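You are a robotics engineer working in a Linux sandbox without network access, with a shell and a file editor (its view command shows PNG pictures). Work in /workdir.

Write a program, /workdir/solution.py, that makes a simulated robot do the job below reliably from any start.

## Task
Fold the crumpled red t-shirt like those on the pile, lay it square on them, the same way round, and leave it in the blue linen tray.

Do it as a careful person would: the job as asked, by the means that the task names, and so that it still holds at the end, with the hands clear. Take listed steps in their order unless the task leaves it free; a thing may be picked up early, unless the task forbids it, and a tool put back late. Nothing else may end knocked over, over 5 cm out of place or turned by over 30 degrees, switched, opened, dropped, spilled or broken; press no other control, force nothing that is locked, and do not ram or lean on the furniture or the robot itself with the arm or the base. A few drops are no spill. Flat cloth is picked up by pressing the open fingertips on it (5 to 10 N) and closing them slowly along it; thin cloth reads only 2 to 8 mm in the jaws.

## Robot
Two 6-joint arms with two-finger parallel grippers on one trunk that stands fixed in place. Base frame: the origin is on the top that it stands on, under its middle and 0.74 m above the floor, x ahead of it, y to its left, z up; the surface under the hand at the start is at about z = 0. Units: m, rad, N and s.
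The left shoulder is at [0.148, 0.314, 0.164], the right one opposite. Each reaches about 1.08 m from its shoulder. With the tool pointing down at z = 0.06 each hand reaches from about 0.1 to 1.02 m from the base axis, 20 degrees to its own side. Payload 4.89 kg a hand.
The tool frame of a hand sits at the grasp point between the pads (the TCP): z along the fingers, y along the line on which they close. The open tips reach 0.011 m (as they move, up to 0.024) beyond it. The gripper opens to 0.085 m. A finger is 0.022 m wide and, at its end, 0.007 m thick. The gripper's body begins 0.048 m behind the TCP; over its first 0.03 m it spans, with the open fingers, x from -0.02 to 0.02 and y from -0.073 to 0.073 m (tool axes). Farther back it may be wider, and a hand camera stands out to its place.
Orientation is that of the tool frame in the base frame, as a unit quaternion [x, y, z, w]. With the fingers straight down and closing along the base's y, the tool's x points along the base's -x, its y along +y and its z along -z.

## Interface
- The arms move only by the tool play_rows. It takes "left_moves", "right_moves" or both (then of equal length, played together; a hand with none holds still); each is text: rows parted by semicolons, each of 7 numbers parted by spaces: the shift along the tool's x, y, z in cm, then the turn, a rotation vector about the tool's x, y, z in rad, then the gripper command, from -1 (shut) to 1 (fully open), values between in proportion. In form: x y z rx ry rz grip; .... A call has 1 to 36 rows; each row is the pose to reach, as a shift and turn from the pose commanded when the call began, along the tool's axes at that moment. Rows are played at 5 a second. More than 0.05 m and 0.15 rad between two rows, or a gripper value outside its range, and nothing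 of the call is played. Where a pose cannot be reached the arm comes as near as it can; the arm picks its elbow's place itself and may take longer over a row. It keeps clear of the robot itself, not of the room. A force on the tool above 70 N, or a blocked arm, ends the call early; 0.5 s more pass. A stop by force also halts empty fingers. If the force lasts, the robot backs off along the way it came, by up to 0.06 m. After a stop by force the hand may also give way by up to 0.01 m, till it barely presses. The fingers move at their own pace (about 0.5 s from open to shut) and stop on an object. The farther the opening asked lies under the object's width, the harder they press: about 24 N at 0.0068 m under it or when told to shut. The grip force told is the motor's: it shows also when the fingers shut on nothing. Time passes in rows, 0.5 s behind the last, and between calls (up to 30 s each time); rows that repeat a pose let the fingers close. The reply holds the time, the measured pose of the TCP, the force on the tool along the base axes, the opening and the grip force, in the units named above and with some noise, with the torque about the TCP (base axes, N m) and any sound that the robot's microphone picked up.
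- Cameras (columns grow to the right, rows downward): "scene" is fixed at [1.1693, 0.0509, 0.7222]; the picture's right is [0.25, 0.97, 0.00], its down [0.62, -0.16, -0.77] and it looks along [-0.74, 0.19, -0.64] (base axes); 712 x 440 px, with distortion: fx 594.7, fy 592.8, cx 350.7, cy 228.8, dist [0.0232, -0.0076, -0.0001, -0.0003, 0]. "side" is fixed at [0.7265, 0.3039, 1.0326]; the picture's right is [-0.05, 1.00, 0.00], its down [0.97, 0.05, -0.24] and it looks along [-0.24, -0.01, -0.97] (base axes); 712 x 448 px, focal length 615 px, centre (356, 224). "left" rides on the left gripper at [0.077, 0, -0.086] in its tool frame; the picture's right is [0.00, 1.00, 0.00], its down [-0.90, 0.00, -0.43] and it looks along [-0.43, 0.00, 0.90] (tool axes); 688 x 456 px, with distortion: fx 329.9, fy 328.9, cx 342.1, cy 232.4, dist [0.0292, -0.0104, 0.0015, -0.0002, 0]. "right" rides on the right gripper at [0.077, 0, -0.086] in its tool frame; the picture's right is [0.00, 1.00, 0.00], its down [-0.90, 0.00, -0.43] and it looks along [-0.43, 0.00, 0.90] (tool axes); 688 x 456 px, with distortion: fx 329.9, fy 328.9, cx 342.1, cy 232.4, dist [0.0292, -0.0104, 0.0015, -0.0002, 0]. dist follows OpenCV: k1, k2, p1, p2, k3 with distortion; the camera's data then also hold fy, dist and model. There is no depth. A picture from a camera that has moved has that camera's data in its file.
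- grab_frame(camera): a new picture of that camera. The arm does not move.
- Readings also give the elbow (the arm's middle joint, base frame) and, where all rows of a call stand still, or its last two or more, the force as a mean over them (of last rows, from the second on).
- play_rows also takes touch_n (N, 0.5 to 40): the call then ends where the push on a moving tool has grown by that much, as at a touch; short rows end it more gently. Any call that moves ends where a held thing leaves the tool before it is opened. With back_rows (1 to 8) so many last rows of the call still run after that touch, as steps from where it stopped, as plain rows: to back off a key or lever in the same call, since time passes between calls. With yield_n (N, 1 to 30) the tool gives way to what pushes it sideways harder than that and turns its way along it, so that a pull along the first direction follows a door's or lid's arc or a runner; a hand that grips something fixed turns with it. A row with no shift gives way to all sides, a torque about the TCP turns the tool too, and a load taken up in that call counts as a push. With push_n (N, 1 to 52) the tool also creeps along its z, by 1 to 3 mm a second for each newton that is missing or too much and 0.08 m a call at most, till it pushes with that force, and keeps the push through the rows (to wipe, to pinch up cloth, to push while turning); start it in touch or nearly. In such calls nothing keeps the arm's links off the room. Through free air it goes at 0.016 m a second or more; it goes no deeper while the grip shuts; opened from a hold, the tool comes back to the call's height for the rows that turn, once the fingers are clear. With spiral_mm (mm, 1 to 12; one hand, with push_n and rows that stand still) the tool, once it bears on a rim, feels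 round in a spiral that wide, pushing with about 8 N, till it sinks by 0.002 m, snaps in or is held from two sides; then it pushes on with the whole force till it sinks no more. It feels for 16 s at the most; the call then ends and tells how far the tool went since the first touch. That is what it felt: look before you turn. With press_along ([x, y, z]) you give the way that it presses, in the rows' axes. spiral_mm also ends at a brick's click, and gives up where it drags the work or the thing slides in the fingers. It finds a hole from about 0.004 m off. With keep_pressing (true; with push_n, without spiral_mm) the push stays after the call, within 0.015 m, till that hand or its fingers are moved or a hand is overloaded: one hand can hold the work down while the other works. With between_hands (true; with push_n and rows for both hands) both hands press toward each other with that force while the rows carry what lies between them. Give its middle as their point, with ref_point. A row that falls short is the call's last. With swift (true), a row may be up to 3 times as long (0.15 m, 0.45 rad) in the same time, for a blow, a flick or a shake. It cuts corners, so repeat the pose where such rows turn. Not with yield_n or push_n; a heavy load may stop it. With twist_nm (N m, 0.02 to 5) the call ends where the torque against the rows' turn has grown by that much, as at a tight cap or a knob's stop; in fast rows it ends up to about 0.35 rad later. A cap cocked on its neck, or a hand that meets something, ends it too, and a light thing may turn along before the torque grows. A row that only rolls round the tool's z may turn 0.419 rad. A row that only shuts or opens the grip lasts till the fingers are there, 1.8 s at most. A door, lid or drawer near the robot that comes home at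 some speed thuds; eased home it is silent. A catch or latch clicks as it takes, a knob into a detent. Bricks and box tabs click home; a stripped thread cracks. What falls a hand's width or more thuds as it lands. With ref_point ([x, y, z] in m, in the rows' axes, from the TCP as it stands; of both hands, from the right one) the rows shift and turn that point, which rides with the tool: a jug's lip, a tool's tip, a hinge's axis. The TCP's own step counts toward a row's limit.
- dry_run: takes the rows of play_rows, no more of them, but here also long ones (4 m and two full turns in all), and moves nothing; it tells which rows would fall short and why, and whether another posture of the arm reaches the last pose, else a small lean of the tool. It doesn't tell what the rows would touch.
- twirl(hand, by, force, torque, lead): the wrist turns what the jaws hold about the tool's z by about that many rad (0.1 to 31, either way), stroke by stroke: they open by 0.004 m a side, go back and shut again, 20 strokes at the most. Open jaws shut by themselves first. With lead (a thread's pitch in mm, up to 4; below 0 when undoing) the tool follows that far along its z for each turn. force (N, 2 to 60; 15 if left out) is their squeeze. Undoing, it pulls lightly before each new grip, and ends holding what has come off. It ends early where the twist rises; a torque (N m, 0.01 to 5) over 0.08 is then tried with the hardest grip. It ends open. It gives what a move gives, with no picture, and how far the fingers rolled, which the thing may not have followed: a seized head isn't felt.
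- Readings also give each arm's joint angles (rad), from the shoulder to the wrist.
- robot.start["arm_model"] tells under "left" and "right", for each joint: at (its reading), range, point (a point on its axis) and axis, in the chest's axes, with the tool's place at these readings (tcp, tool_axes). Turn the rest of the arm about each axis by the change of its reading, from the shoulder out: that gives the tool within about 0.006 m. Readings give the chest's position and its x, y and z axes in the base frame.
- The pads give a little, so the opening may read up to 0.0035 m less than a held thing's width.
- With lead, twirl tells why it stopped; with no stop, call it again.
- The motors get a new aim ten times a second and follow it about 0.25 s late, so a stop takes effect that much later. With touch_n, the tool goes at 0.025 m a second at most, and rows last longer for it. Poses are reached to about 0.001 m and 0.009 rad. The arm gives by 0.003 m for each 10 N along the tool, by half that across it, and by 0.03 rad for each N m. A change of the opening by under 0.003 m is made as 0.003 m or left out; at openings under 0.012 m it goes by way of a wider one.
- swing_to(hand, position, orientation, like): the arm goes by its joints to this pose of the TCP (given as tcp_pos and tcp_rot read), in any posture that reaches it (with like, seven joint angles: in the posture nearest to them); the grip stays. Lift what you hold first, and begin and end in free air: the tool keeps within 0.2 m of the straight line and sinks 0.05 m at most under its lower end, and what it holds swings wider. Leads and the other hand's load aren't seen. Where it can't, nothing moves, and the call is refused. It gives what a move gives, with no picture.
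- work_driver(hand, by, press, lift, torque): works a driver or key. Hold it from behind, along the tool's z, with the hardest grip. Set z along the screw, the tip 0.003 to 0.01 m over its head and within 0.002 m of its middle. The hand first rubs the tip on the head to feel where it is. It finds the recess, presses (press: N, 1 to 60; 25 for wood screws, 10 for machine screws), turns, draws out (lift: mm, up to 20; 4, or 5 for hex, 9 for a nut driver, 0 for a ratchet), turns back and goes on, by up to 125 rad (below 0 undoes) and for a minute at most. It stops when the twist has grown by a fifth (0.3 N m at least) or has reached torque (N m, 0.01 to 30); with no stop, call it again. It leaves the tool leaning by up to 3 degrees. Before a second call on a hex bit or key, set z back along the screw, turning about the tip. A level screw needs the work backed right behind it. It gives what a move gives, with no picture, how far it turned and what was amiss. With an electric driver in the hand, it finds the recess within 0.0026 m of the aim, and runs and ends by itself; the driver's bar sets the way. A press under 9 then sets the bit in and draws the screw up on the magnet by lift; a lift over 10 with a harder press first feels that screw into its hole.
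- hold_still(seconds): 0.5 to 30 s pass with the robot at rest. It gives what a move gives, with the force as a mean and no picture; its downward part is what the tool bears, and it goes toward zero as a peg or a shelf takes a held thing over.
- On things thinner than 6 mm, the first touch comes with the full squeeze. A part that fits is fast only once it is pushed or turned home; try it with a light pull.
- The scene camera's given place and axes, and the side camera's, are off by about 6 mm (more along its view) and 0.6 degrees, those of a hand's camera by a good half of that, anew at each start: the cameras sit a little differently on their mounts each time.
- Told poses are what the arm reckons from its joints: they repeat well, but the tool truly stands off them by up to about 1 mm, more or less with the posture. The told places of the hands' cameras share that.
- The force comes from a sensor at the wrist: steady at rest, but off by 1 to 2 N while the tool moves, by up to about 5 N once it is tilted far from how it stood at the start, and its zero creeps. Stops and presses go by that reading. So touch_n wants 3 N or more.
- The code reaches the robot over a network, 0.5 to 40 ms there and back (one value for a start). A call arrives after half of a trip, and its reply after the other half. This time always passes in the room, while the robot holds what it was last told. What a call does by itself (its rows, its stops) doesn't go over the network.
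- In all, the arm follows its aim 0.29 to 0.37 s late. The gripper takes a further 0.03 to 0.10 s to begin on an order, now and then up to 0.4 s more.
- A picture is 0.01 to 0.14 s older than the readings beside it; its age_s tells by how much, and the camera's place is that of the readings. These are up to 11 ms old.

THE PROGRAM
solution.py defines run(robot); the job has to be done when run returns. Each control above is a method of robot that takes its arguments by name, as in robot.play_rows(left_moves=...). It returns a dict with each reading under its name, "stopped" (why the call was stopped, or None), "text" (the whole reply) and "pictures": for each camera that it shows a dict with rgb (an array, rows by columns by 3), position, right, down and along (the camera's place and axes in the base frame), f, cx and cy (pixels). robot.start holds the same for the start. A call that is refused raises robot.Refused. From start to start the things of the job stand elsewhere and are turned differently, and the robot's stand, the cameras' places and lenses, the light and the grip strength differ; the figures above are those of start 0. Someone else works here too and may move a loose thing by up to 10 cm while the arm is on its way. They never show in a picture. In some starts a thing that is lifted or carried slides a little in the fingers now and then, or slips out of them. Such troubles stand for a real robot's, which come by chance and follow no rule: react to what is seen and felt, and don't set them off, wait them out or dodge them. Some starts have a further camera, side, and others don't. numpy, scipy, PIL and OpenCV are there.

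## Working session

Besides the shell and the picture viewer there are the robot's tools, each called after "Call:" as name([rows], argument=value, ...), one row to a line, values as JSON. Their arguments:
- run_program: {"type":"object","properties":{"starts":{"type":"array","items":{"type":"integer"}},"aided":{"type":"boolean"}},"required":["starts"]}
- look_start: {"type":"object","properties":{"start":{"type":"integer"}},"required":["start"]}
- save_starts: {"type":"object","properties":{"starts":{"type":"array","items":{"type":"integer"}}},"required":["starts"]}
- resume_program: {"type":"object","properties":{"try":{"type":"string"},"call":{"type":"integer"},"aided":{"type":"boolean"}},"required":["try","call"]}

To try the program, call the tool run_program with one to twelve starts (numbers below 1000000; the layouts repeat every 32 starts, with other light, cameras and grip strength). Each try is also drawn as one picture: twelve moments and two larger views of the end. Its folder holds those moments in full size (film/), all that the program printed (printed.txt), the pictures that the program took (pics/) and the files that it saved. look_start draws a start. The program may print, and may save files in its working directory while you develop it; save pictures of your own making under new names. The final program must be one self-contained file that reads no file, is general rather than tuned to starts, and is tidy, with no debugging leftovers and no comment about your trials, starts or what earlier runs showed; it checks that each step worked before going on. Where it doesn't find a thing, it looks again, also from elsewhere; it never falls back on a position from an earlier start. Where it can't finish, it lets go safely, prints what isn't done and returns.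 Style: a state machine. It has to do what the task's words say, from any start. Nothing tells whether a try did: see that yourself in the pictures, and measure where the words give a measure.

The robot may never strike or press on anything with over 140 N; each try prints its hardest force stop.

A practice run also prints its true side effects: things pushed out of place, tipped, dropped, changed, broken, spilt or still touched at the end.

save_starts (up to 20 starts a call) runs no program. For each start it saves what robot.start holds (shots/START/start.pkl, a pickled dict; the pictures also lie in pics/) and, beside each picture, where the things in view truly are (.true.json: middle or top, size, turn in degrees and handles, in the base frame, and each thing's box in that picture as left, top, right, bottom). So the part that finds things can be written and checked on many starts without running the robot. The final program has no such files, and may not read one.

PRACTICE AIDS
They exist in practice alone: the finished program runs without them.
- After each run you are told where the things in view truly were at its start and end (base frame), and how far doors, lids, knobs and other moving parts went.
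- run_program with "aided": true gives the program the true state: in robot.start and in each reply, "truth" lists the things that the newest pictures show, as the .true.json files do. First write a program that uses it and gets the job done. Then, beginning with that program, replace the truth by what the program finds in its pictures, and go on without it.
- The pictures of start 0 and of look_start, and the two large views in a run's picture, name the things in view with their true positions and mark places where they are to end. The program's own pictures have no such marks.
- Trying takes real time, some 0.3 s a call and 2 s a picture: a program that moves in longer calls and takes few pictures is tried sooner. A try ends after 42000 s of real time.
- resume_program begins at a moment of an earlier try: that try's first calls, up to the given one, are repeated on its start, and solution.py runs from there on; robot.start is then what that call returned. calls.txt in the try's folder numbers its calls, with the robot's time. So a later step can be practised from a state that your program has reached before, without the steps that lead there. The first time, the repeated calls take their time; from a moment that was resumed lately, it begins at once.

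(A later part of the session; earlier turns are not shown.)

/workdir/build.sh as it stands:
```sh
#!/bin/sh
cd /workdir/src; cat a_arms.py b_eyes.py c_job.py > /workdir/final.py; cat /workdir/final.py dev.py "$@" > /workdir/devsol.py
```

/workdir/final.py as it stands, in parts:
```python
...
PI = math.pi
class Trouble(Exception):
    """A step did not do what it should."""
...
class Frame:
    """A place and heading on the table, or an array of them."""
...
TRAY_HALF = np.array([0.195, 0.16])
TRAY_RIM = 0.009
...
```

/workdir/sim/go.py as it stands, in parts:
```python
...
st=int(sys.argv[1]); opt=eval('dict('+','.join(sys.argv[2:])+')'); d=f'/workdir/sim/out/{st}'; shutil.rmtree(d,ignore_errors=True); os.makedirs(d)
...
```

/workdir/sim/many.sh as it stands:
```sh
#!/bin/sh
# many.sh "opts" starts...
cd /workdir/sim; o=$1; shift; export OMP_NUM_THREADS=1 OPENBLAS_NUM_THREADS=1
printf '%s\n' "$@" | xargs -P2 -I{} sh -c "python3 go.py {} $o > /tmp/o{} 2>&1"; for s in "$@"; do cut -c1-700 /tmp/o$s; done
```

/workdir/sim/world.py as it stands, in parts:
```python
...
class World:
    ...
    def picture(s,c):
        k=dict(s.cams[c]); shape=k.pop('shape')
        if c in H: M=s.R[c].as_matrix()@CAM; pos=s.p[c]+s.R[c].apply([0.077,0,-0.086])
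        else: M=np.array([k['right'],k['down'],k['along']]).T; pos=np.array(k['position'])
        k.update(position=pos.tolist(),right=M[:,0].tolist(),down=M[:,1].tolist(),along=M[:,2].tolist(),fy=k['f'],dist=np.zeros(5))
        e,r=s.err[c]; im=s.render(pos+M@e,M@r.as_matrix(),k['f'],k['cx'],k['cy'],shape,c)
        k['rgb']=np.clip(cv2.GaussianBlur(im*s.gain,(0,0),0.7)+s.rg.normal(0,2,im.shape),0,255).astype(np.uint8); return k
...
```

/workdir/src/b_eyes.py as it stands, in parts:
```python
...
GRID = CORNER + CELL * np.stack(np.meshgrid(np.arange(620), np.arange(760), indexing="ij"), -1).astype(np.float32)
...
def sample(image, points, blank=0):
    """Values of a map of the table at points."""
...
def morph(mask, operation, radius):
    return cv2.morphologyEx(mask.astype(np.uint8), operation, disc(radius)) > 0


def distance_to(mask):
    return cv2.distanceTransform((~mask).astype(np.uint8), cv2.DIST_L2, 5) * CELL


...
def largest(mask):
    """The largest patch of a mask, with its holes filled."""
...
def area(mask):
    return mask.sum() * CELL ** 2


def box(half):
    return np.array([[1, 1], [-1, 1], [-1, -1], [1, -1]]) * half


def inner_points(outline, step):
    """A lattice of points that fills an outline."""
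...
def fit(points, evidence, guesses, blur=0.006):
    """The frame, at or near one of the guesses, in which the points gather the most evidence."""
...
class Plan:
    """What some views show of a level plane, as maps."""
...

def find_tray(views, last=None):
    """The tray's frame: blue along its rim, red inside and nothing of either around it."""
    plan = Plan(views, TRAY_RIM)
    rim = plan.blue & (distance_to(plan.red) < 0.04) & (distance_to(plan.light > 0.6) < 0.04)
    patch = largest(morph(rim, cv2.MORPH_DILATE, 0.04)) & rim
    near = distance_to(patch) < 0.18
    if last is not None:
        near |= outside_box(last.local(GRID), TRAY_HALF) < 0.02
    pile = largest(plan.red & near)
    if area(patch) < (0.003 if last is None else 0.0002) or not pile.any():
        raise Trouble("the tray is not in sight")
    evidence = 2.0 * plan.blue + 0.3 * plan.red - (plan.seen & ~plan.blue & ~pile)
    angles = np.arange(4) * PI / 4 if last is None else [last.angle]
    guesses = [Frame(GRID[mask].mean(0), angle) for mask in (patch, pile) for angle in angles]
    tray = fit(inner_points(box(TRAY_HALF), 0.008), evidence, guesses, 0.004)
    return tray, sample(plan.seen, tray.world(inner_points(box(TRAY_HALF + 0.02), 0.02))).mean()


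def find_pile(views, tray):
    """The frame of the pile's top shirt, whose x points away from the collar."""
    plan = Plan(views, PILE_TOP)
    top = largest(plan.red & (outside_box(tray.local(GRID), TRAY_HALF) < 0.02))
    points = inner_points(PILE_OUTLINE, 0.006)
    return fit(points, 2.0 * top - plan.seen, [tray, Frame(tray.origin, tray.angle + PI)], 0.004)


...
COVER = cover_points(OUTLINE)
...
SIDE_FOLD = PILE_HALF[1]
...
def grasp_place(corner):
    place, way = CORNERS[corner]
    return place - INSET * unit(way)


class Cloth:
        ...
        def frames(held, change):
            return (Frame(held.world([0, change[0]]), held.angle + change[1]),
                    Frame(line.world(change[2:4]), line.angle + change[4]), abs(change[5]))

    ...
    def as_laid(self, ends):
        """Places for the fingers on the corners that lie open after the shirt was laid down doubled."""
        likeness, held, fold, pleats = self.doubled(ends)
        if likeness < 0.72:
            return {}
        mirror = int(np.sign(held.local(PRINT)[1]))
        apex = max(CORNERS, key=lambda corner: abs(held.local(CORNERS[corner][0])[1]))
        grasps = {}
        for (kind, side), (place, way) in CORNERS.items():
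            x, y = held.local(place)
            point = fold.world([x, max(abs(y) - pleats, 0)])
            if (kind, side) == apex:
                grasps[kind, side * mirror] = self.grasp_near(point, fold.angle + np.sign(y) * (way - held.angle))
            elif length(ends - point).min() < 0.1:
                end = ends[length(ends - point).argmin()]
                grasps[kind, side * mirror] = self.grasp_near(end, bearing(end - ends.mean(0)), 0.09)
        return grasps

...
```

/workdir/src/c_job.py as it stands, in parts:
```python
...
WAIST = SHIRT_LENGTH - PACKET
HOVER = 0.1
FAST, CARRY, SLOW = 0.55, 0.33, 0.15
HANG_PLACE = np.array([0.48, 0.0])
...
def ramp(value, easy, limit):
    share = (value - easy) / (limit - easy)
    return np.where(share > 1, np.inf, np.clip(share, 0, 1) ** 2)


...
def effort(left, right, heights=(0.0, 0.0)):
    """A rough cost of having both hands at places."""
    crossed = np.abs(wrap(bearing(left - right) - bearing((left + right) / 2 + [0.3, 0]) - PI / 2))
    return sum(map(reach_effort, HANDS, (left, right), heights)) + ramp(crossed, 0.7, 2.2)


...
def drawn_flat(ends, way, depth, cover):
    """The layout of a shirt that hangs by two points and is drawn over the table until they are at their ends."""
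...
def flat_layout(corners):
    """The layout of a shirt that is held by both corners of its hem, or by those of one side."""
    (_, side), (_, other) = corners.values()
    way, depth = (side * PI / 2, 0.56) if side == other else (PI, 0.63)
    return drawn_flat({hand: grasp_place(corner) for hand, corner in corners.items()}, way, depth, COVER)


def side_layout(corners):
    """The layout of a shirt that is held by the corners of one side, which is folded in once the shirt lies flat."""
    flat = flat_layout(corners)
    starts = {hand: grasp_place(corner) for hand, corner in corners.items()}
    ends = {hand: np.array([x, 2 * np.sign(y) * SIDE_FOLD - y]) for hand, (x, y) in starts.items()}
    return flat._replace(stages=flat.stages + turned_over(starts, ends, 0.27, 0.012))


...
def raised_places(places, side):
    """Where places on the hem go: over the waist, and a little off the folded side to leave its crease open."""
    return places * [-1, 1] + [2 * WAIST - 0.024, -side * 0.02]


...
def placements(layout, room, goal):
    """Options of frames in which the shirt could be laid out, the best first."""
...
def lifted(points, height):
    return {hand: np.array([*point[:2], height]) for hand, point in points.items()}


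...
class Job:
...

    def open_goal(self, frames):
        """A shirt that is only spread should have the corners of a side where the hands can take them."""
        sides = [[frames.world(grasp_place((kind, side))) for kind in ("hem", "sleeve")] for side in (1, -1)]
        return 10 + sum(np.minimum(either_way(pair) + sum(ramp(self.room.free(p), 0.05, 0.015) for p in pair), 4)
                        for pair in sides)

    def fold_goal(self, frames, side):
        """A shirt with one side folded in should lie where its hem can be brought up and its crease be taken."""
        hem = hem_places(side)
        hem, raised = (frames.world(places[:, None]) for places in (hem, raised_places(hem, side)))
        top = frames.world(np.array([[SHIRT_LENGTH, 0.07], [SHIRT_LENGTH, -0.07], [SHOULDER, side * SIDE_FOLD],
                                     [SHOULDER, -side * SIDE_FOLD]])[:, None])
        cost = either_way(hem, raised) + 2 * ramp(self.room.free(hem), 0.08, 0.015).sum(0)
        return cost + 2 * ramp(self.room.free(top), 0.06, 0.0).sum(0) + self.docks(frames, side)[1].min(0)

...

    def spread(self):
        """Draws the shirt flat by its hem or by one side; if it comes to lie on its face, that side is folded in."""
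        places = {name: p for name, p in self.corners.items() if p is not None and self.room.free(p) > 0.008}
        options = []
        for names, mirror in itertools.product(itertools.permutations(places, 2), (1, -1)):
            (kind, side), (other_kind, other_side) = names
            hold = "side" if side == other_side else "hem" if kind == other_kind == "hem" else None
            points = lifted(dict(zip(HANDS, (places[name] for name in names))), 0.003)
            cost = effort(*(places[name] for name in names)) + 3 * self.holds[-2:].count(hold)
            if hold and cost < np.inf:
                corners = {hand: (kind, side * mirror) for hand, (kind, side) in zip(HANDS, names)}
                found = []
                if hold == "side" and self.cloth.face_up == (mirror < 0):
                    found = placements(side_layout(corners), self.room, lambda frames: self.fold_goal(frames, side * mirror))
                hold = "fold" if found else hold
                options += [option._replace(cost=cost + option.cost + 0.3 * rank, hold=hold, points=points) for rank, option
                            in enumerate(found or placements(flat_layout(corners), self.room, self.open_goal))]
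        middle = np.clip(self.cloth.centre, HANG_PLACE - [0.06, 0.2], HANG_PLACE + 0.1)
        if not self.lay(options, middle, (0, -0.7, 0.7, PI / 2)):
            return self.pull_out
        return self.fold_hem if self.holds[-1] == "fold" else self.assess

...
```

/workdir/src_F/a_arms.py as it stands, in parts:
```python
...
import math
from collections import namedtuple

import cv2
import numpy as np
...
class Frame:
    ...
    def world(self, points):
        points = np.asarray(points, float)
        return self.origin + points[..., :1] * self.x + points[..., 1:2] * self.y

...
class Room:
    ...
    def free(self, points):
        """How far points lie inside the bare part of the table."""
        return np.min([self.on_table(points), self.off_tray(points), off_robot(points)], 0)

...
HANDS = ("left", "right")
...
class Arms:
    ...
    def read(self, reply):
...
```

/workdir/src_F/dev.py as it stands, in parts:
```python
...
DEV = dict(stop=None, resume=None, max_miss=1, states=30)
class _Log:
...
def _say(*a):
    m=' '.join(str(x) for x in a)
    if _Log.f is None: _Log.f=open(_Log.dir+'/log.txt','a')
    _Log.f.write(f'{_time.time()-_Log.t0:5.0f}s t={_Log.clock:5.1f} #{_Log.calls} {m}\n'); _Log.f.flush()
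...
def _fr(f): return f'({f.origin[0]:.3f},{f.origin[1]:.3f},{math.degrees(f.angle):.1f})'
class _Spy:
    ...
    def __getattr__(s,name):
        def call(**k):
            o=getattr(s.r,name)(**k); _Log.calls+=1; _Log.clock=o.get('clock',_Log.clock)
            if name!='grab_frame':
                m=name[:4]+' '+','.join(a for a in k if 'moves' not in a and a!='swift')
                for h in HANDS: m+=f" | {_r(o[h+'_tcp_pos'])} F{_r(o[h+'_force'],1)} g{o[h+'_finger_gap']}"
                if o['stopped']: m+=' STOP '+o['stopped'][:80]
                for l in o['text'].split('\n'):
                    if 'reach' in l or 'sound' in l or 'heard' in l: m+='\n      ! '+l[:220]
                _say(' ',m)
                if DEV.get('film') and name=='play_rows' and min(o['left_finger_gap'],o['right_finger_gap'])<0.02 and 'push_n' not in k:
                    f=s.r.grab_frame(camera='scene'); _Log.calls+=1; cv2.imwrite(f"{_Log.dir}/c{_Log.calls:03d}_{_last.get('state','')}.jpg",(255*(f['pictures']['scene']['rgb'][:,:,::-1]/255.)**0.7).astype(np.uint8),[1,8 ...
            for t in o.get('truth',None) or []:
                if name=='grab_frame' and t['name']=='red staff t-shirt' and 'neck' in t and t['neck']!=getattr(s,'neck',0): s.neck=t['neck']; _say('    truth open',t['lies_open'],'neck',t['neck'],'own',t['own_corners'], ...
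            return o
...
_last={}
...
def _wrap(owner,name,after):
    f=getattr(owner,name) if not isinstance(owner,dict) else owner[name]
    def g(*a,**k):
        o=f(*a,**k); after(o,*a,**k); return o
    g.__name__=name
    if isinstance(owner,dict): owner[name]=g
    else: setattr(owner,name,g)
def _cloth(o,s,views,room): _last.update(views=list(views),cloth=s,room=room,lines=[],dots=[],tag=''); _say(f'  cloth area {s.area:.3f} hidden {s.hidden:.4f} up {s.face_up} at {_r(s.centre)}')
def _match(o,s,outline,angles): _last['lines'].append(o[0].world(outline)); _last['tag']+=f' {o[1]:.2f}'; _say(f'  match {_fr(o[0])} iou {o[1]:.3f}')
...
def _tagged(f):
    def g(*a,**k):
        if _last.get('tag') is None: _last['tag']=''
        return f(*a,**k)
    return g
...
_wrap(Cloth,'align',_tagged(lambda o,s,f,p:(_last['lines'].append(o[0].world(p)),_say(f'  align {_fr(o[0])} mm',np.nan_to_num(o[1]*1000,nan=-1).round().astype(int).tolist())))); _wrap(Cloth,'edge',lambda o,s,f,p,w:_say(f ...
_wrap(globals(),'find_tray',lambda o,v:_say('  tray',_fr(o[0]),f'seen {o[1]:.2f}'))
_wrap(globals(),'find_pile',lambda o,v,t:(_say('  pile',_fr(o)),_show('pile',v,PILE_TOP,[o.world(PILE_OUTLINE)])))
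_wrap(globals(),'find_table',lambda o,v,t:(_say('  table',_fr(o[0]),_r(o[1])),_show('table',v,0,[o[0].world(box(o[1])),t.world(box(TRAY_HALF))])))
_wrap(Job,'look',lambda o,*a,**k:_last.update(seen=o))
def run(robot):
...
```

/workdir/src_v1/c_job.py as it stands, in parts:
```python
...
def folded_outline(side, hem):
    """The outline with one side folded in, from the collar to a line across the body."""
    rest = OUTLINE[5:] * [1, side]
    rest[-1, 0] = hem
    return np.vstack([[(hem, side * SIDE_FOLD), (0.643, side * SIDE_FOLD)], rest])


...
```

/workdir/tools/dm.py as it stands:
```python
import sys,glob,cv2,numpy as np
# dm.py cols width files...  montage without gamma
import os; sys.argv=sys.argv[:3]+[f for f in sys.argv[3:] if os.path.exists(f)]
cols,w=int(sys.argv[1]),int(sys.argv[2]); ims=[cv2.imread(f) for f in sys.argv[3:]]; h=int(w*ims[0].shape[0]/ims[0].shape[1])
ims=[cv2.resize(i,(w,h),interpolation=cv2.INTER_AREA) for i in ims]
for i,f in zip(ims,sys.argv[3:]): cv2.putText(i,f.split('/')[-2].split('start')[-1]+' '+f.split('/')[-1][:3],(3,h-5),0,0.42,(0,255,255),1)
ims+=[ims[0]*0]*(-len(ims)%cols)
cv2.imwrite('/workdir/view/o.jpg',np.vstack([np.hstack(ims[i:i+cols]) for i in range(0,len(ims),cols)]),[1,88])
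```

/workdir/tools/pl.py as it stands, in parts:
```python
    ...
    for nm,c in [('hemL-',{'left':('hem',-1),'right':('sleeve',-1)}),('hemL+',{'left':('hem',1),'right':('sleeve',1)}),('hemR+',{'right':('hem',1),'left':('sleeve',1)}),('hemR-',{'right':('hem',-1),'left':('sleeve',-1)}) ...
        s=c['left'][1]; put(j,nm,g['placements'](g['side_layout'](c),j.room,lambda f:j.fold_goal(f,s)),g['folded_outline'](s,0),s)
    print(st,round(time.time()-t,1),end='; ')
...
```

View /workdir/view/o.jpg

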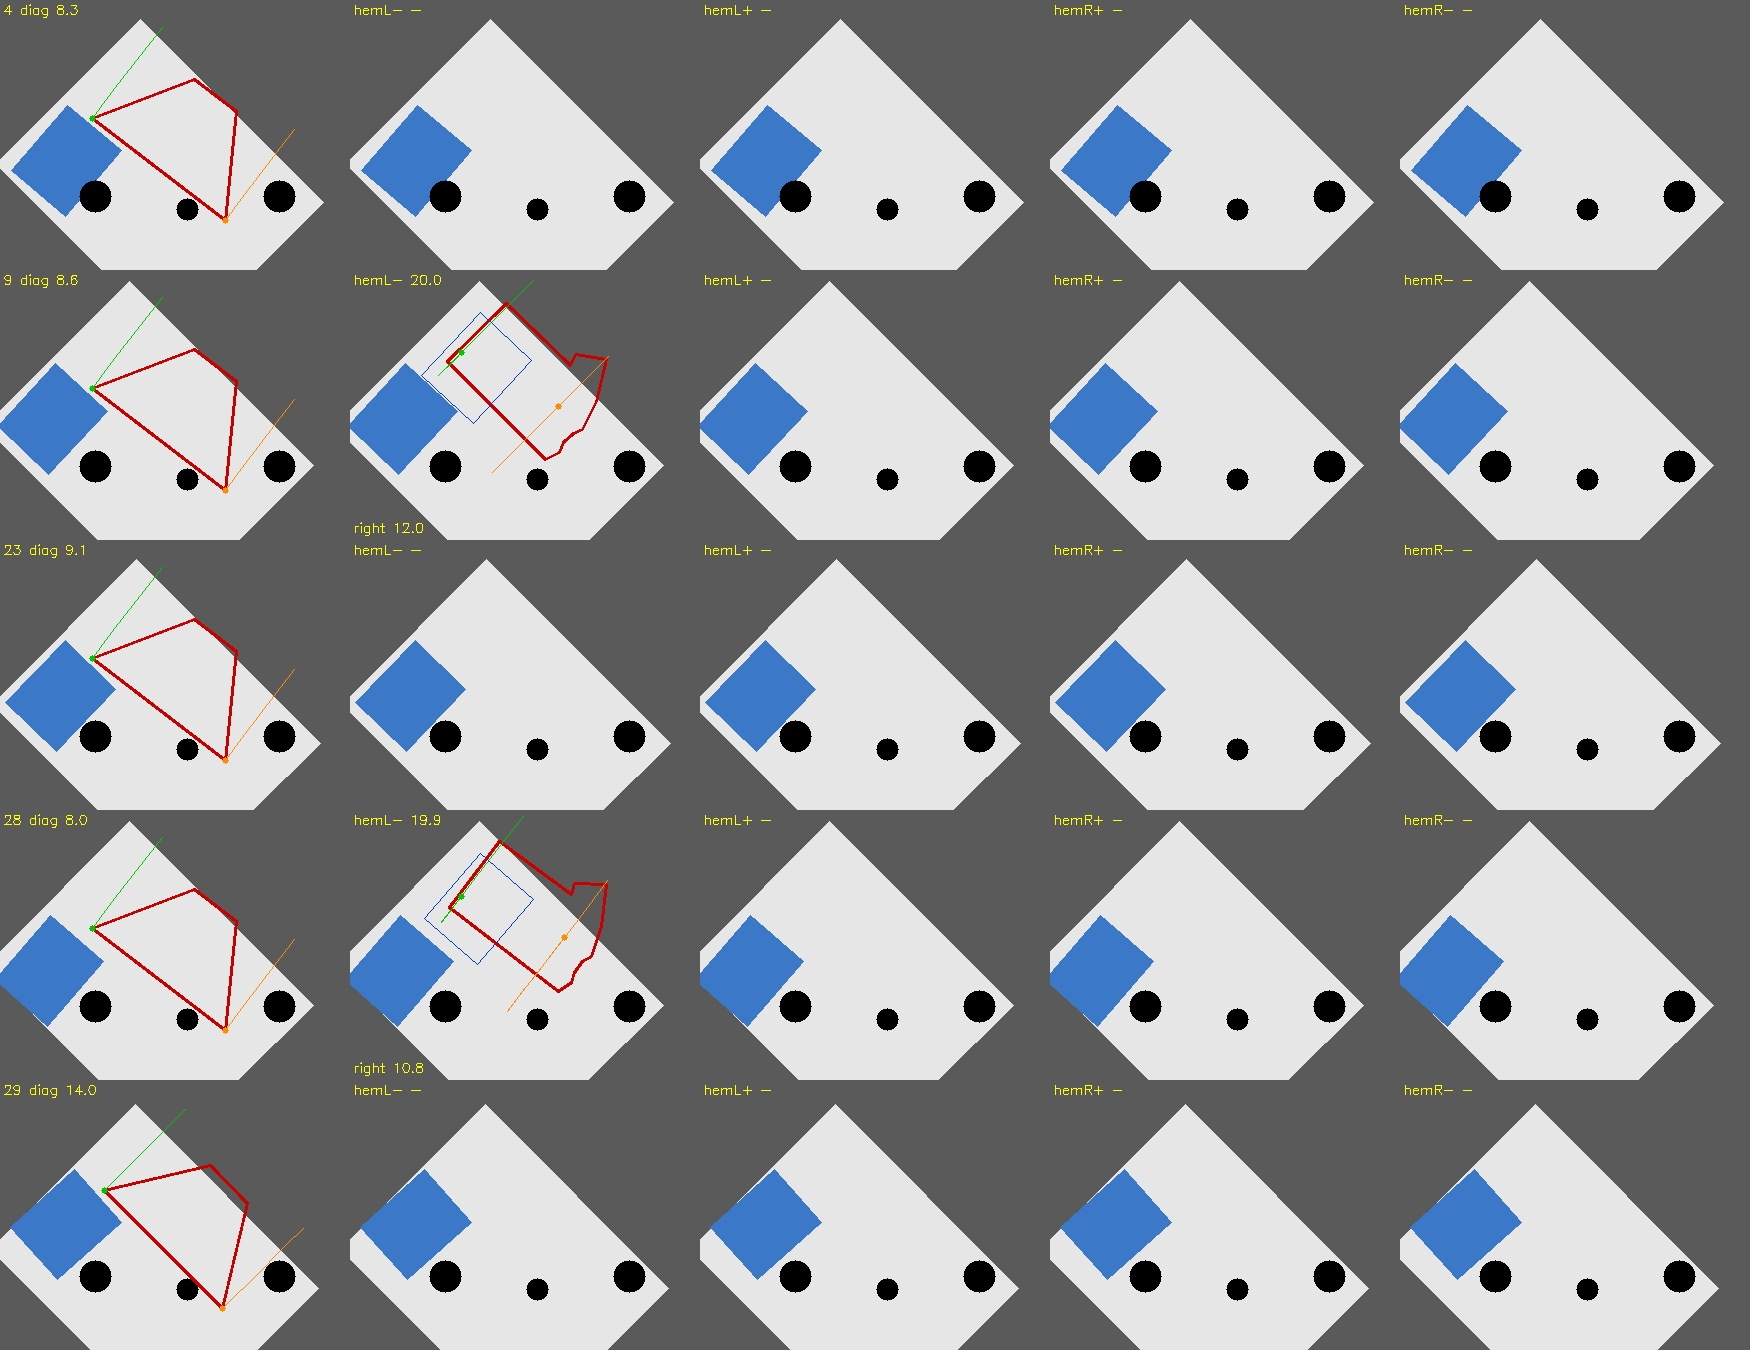

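```bash
cd /workdir && python3 - <<'EOF'
p='/workdir/src/c_job.py'; s=open(p).read()
def cut(a,b,new):
    global s
    i=s.index(a); j=s.index(b,i) if b else len(s); s=s[:i]+new+s[j:]
cut('    def open_goal','    def fold_goal','''    def open_goal(self, frames, face_up, folds):
        """A shirt that is only spread should lie where the hands can take it for one of some side folds."""
        cost = np.full(len(frames.angle), 22.0)
        for corners, options in folds.items():
            places = [frames.world(grasp_place((kind, -side if face_up else side))) for kind, side in corners]
            grasp = 2 * effort(*places) + sum(ramp(self.room.free(place), 0.05, 0.015) for place in places)
            cost = np.minimum(cost, grasp + min((option.cost for option in options), default=np.inf))
        return cost + 6

    def side_folds(self):
        """Options for drawing the shirt flat on its face and folding a side in, by the corners in the two hands."""
        holds = [tuple((kind, side) for kind in kinds)
                 for kinds in itertools.permutations(("hem", "sleeve")) for side in (1, -1)]
        return {corners: placements(side_layout(corners), self.room, partial(self.fold_goal, side=corners[0][1]))
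                for corners in holds}

''')
cut('    def spread(self)','        middle = np.clip(self.cloth.centre, HANG','''    def spread(self):
        """Draws the shirt flat by its hem or by one side; if it comes to lie on its face, that side is folded in."""
        places = {name: p for name, p in self.corners.items() if p is not None and self.room.free(p) > 0.008}
        folds, options = self.side_folds(), []
        for names, mirror in itertools.product(itertools.permutations(places, 2), (1, -1)):
            (kind, side), (other_kind, other_side) = names
            hold = "side" if side == other_side else "hem" if kind == other_kind == "hem" else None
            cost = effort(*(places[name] for name in names)) + 3 * self.holds[-2:].count(hold)
            if hold and cost < np.inf:
                corners = tuple((kind, side * mirror) for kind, side in names)
                face_up = self.cloth.face_up == (mirror > 0)
                if not face_up and folds.get(corners):
                    hold, found = "fold", folds[corners]
                else:
                    found = placements(flat_layout(corners), self.room, partial(self.open_goal, face_up=face_up, folds=folds))
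                points = lifted(dict(zip(HANDS, (places[name] for name in names))), 0.003)
                options += [option._replace(cost=cost + option.cost + 0.3 * rank, hold=hold, points=points)
                            for rank, option in enumerate(found)]
''')
s=s.replace('''    (_, side), (_, other) = corners.values()
''','''    (_, side), (_, other) = corners
''').replace('''drawn_flat({hand: grasp_place(corner) for hand, corner in corners.items()}, way, depth, COVER)''','''drawn_flat(dict(zip(HANDS, map(grasp_place, corners))), way, depth, COVER)''').replace('''    starts = {hand: grasp_place(corner) for hand, corner in corners.items()}
''','''    starts = dict(zip(HANDS, map(grasp_place, corners)))
''')
open(p,'w').write(s)
p='/workdir/src/a_arms.py'; s=open(p).read()
s=s.replace("from collections import namedtuple\n","from collections import namedtuple\nfrom functools import partial\n"); open(p,'w').write(s)
p='/workdir/tools/pl.py'; s=open(p).read()
s=s.replace("g['side_layout'](c)","g['side_layout']((c['left'],c['right']))"); open(p,'w').write(s)
p='/workdir/src/dev.py'; s=open(p).read()
s=s.replace("_wrap(globals(),'find_tray',lambda o,v:","_wrap(Cloth,'squared',_tagged(lambda o,s,f,sd,st:(_last['lines'].append(o[0].world(folded_outline(sd,0 if st[0]<0.2 else WAIST))),_say(f'  squared {_fr(o[0])} bulge {o[1]:.3f}'))))\n_wrap(globals(),'find_tray',lambda o,v,*a:")
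s=s.replace("up {s.face_up} at","up {s.face_up} letters {s.lettered} at")
s=s.replace("""_say('    truth open',t['lies_open'],'neck',t['neck'],'own',t['own_corners'],'top',t['top_z'])""","""_say('    truth open',t['lies_open'],'neck',t['neck'],'own',t['own_corners'],'top',t['top_z']); _last.get('state')=='check' and _say('    TRUTH',[x for x in o['truth'] if 'shirt' in x['name']])""")
s=s.replace("""_wrap(Job,'look',lambda o,*a,**k:_last.update(seen=o))""","""def _looked(o,*a,**k):
    _last.update(seen=o)
    if DEV.get('raw') and _last.get('state') in('survey','fold_hem','measure','check','finish','fetch_tray'):
        for i,v in enumerate(o):
            n=f"{_Log.dir}/r{_Log.calls:03d}_{_last['state']}{i}"; cv2.imwrite(n+'.jpg',v.picture['rgb'][:,:,::-1],[1,95]); _pickle.dump(({k:x for k,x in v.picture.items() if k!='rgb'},cv2.imencode('.png',v.layers[...,3].astype(np.uint8))[1]),open(n+'.pkl','wb'))
_wrap(Job,'look',_looked)""")
open(p,'w').write(s)
EOF
./build.sh && time sim/many.sh "states=16" 0 1
```

```text
0 37s t=116 (np.False_, 'tray 0.000 edges(near far right left) [  5.2   6.3  67.5 -32.8] fill 0.26 neck [-0.099 -0.796  0.002] up False top 0.040') []
   survey pull_out trail take_far_end lay_open assess spread pull_out trail take_far_end lay_open assess spread assess spread fold_hem
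1 60s t=119 (np.False_, 'tray 0.000 edges(near far right left) [ -3.  -25.6  81.3 -27. ] fill 0.17 neck [-0.1   -0.46   0.511] up True top 0.639') []
   survey pull_out trail take_far_end trail take_far_end lay_open assess spread assess spread pull_out trail take_far_end trail take_far_end
real	1m1.580s
user	1m37.213s
sys	0m1.178s
```

```bash
cd /workdir && rm -f view/o.jpg; python3 tools/dm.py 4 480 sim/out/0/d0[3-9]* sim/out/0/d1* sim/out/1/d0[3-9]* sim/out/1/d1*; grep -v "  play" sim/out/0/log.txt | cut -c1-200 | tail -40
```

```text
    4s t=  3.4 #5   cloth area 0.055 hidden 0.0000 up False letters False at [0.551, 0.019]
    4s t=  3.4 #5 STATE pull_out
    6s t=  5.1 #8   cloth area 0.061 hidden 0.0000 up False letters False at [0.54, 0.02]
    8s t= 10.8 #11 STATE trail
   11s t= 16.9 #12 STATE take_far_end
   11s t= 18.6 #14   cloth area 0.081 hidden 0.0017 up False letters False at [0.581, 0.067]
   13s t= 29.2 #18 STATE lay_open
   15s t= 36.7 #21 STATE assess
   16s t= 40.0 #24   cloth area 0.185 hidden 0.0000 up True letters True at [0.43, -0.086]
   17s t= 40.0 #24   doubled iou 0.878 pleats 0.012
   17s t= 40.0 #24   as_laid {('sleeve', 1): [0.167, 0.107], ('hem', -1): [0.524, -0.457], ('sleeve', -1): False}
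   17s t= 40.0 #24 STATE spread
   17s t= 40.0 #24 STATE pull_out
   18s t= 46.5 #27 STATE trail
   21s t= 52.4 #28 STATE take_far_end
   21s t= 54.1 #30   cloth area 0.083 hidden 0.0021 up False letters False at [0.588, 0.085]
   24s t= 65.4 #34 STATE lay_open
   26s t= 72.9 #37 STATE assess
   26s t= 76.2 #40   cloth area 0.200 hidden 0.0000 up False letters False at [0.459, -0.066]
   27s t= 76.2 #40   doubled iou 0.910 pleats 0.030
   27s t= 76.2 #40   as_laid {('hem', 1): [0.126, 0.125], ('sleeve', 1): [0.558, 0.226], ('sleeve', -1): [0.528, -0.409]}
   27s t= 76.2 #40 STATE spread
   31s t= 91.9 #45 STATE assess
   32s t= 95.2 #48   cloth area 0.275 hidden 0.0000 up True letters True at [0.424, -0.029]
   32s t= 95.2 #48   match (0.491,0.329,259.2) iou 0.849
   32s t= 95.2 #48 STATE spread
   37s t=112.9 #53 STATE fold_hem
   37s t=115.8 #56   cloth area 0.197 hidden 0.0000 up False letters False at [0.516, -0.06]
   37s t=115.8 #56   match (0.495,0.309,-97.4) iou 0.776
   37s t=115.8 #56   edge from [0.06, 0.0] way (0, -1): 0.069
   37s t=115.8 #56   edge from [0.18, 0.0] way (0, -1): 0.086
   37s t=115.8 #56   edge from [0.3, 0.0] way (0, -1): 0.101
   37s t=115.8 #56   edge from [0.42, 0.0] way (0, -1): 0.105
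   37s t=115.8 #56   edge from [0.54, 0.0] way (0, -1): 0.126
   37s t=115.8 #56   edge from [0.55, 0.08] way (1, 0): 0.083
   37s t=115.8 #56   edge from [0.55, 0.06] way (1, 0): 0.090
   37s t=115.8 #56   edge from [0.55, -0.06] way (1, 0): 0.094
   37s t=115.8 #56   edge from [0.55, -0.08] way (1, 0): 0.106
   37s t=115.8 #56   squared (0.572,0.293,-103.7) bulge 0.006
   37s t=115.8 #56 END
```

View /workdir/view/o.jpg

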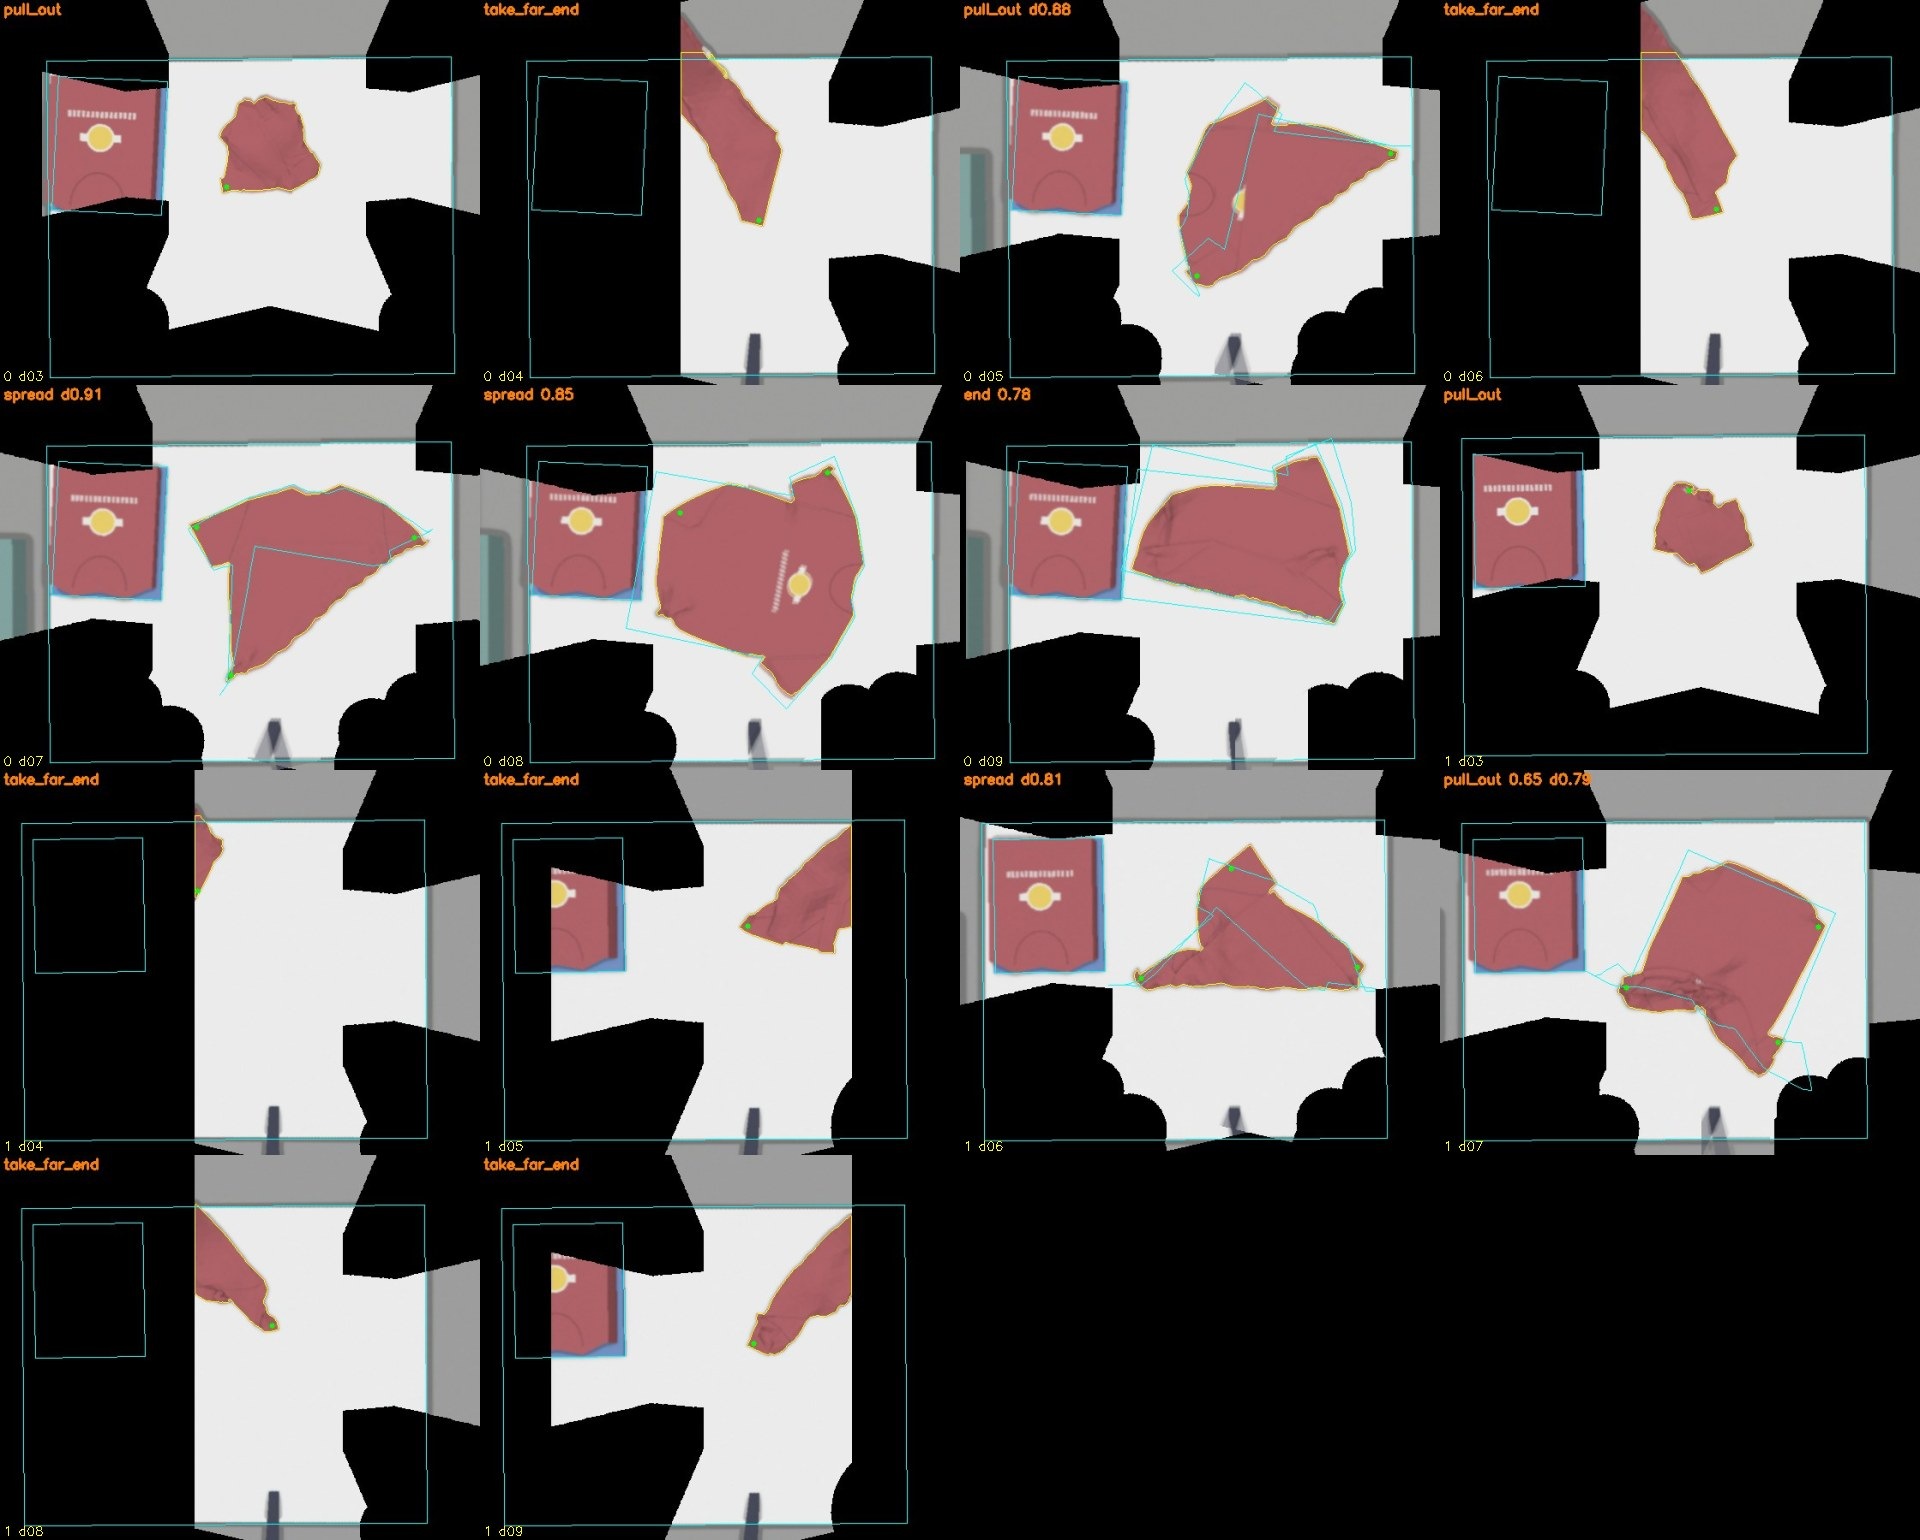

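```bash
cd /workdir && sed -i 's/self.grasp_near(point, fold.angle + np.sign(y) \* (way - held.angle))/self.grasp_near(point, fold.angle + np.sign(y) * (way - held.angle), 0.09)/' src/b_eyes.py && ./build.sh && time sim/many.sh "states=10 'flat=(0.45,-0.06,-100,1)'" 7 22; rm -f view/o.jpg; python3 tools/dm.py 4 480 sim/out/7/d0[3-9]* sim/out/7/d1* sim/out/22/d0[3-9]* sim/out/22/d1*
```

```text
7 23s t=77 (np.False_, 'tray 0.015 edges(near far right left) [-0.5 -0.9  5.1  1.1] fill 0.87 neck [-0.167 -0.1    0.024] up True top 0.076') []
   survey assess spread fold_hem measure fetch_tray drape check finish
22 23s t=101 (np.False_, 'tray 0.000 edges(near far right left) [ 11.1  12.1  47.8 -44.8] fill 0.45 neck [ 0.089 -0.391  0.003] up False top 0.293') [(42.8, 'HIT tray from above'), (46.6, 'HIT box4 left -0.020 at [0.52 0.59 0.07]'), (58.6, 'HIT tray from above'), (62.4, 'HIT box4 left -0.020 at [0.52 0.59 0.07]'), (74.3, 'HIT tray from above')]
   survey assess spread fold_hem measure fetch_tray [fetch_tray the tray does not go where it is pushed] recover assess pull_out trail
real	0m26.450s
user	0m49.219s
sys	0m0.933s
```

View /workdir/view/o.jpg

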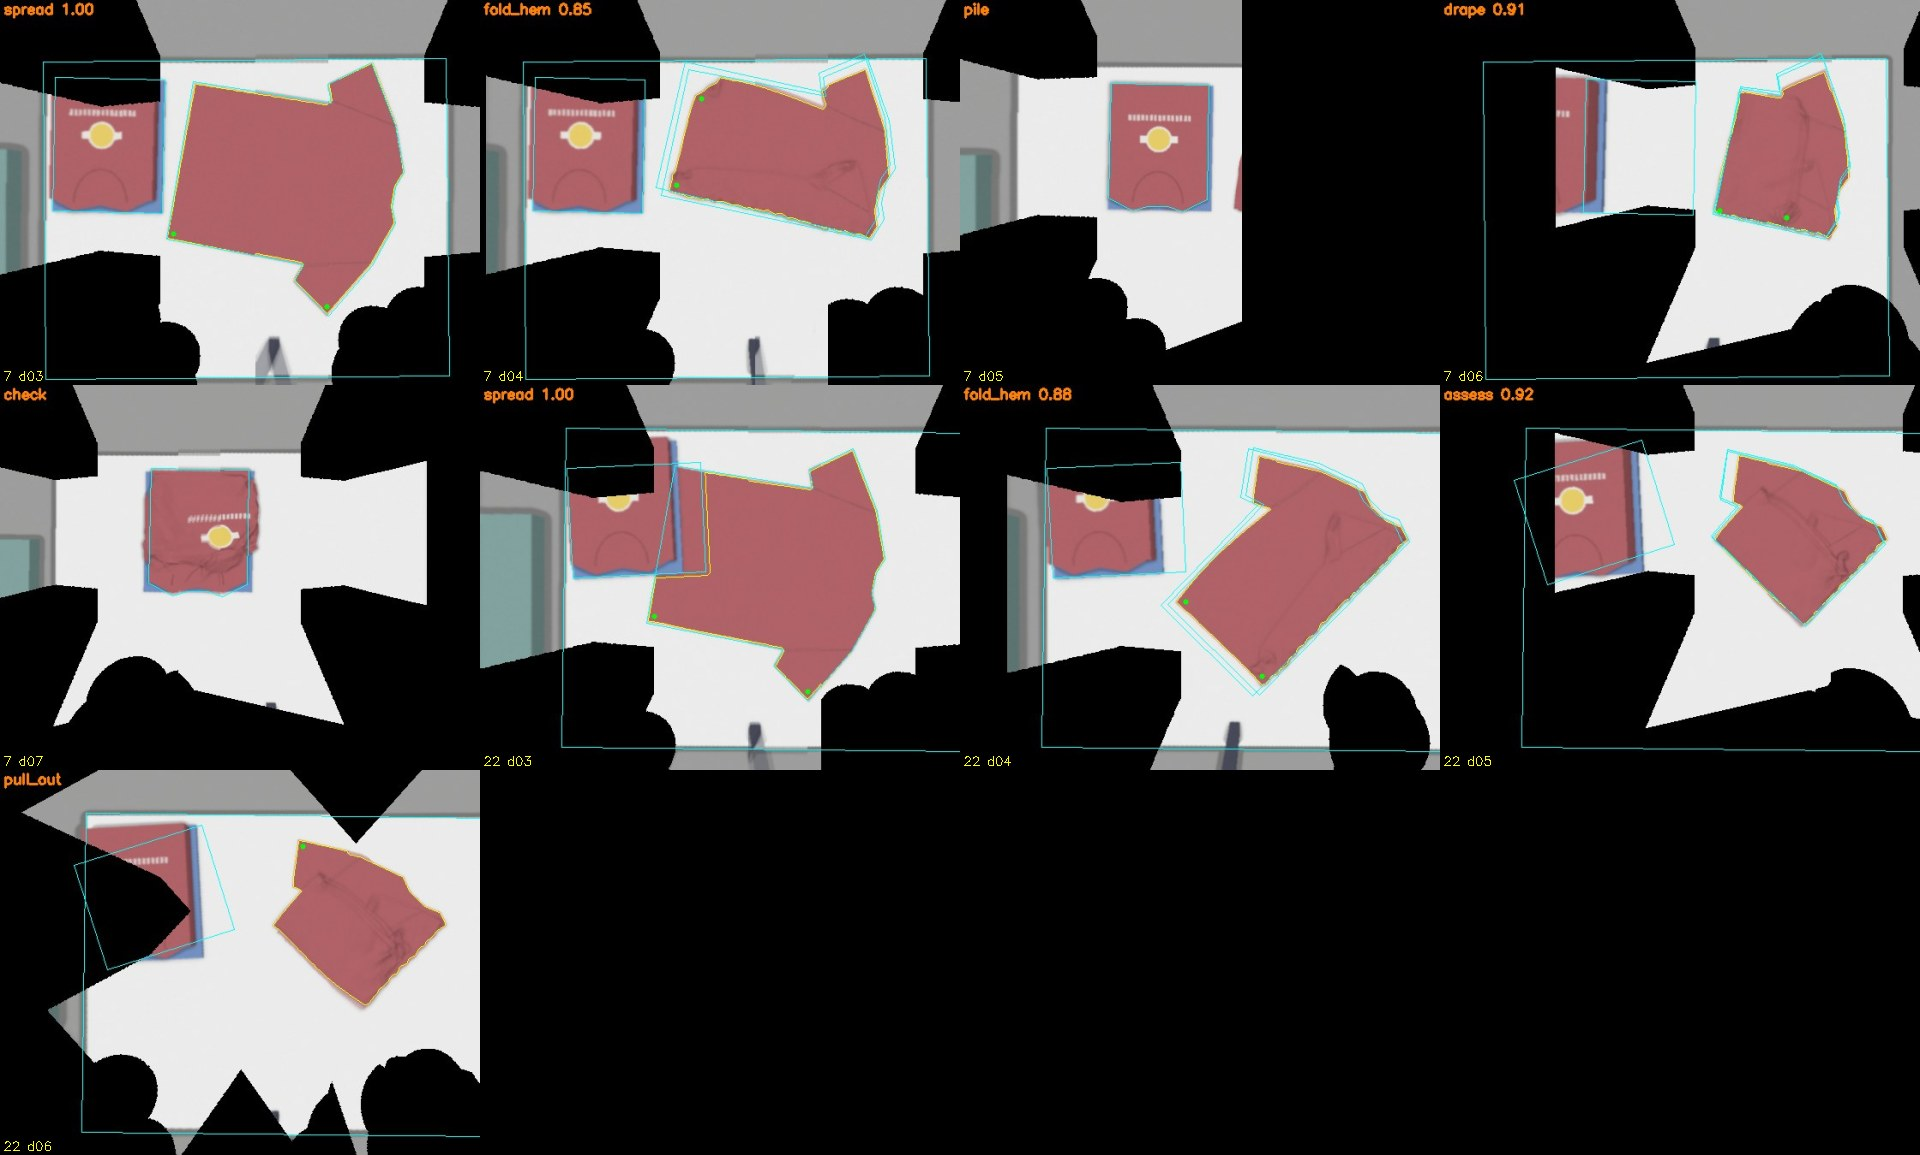

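```bash
cd /workdir && python3 - <<'EOF'
p='/workdir/src/b_eyes.py'; s=open(p).read()
def cut(a,b,new):
    global s
    i=s.index(a); j=s.index(b,i) if b else len(s); s=s[:i]+new+s[j:]
cut('def find_tray','def find_pile','''def find_tray(views, last=None):
    """The tray's frame: blue along its rim, red inside and nothing of either around it."""
    plan = Plan(views, TRAY_RIM)
    rim = plan.blue & (distance_to(plan.red) < 0.04) & (distance_to(plan.light > 0.6) < 0.04)
    patch = largest(morph(rim, cv2.MORPH_DILATE, 0.04)) & rim
    if area(patch) < (0.003 if last is None else 0.0002):
        raise Trouble("the tray is not in sight")
    pile = largest(plan.red & (distance_to(patch) < 0.25))
    evidence = 2.0 * plan.blue + 0.3 * plan.red - (plan.seen & ~plan.blue & ~plan.red) - 0.3 * ~plan.seen
    guesses = [Frame(GRID[mask].mean(0), angle) for mask in (patch, pile) for angle in np.arange(4) * PI / 4]
    tray = fit(inner_points(box(TRAY_HALF), 0.008), evidence, guesses + [last] * (last is not None), 0.004)
    return tray, sample(plan.seen, tray.world(inner_points(box(TRAY_HALF + 0.02), 0.02))).mean()


''')
open(p,'w').write(s)
p='/workdir/src/c_job.py'; s=open(p).read()
s=s.replace("2 * np.sign(y) * SIDE_FOLD - y]","np.sign(y) * (2 * SIDE_FOLD + GATHER) - y]").replace("[2 * WAIST - 0.024, -side * 0.02]","[2 * WAIST - GATHER, -side * 0.02]").replace("HOVER = 0.1\n","GATHER = 0.022\nHOVER = 0.1\n")
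open(p,'w').write(s)
EOF
./build.sh && time sim/many.sh "states=10 'flat=(0.45,-0.12,-100,1)'" 7 22 0 1; rm -f view/o.jpg; python3 tools/dm.py 4 480 sim/out/7/d0[467]* sim/out/7/d01* sim/out/22/d0[467]* sim/out/22/d01* sim/out/0/d0[467]* sim/out/0/d01* sim/out/1/d0[467]* sim/out/1/d01*; grep "tray\|pile" sim/out/22/log.txt
```

```text
7 21s t=80 (np.False_, 'tray 0.265 edges(near far right left) [-0.5 -2.7  5.  -0.2] fill 0.86 neck [-0.165 -0.047  0.021] up True top 0.079') []
   survey assess spread assess spread fold_hem measure fetch_tray drape check
22 11s t=30 (np.False_, 'tray 0.000 edges(near far right left) [  3.4 -14.7 -15.5   8.1] fill 0.71 neck [-0.188  0.183  0.003] up True top 0.166') [(29.3, 'slip left 25 N')]
   survey assess pull_out trail take_far_end [take_far_end a pinch caught no cloth] recover [recover the cloth slipped out of the left hand]
0 20s t=80 (np.False_, 'tray 0.262 edges(near far right left) [-2.  -1.3  4.7 -1.5] fill 0.86 neck [-0.159 -0.042  0.036] up True top 0.086') []
   survey assess spread assess spread fold_hem measure fetch_tray drape check
1 28s t=65 (np.False_, 'tray 0.000 edges(near far right left) [ -3.2 -26.1  80.9 -26.9] fill 0.14 neck [-0.098 -0.44   0.45 ] up True top 0.646') [(31.2, 'slip right 25 N')]
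   survey assess spread assess spread [spread the cloth slipped out of the right hand] recover assess pull_out trail take_far_end
    1s t=  1.7 #3   tray (0.470,0.023,58.9) seen 1.00
    1s t=  3.4 #5   tray (0.471,0.030,58.0) seen 0.99
    1s t=  3.4 #5   pile (0.484,-0.007,238.1)
real	0m50.634s
user	1m21.446s
sys	0m1.948s
```

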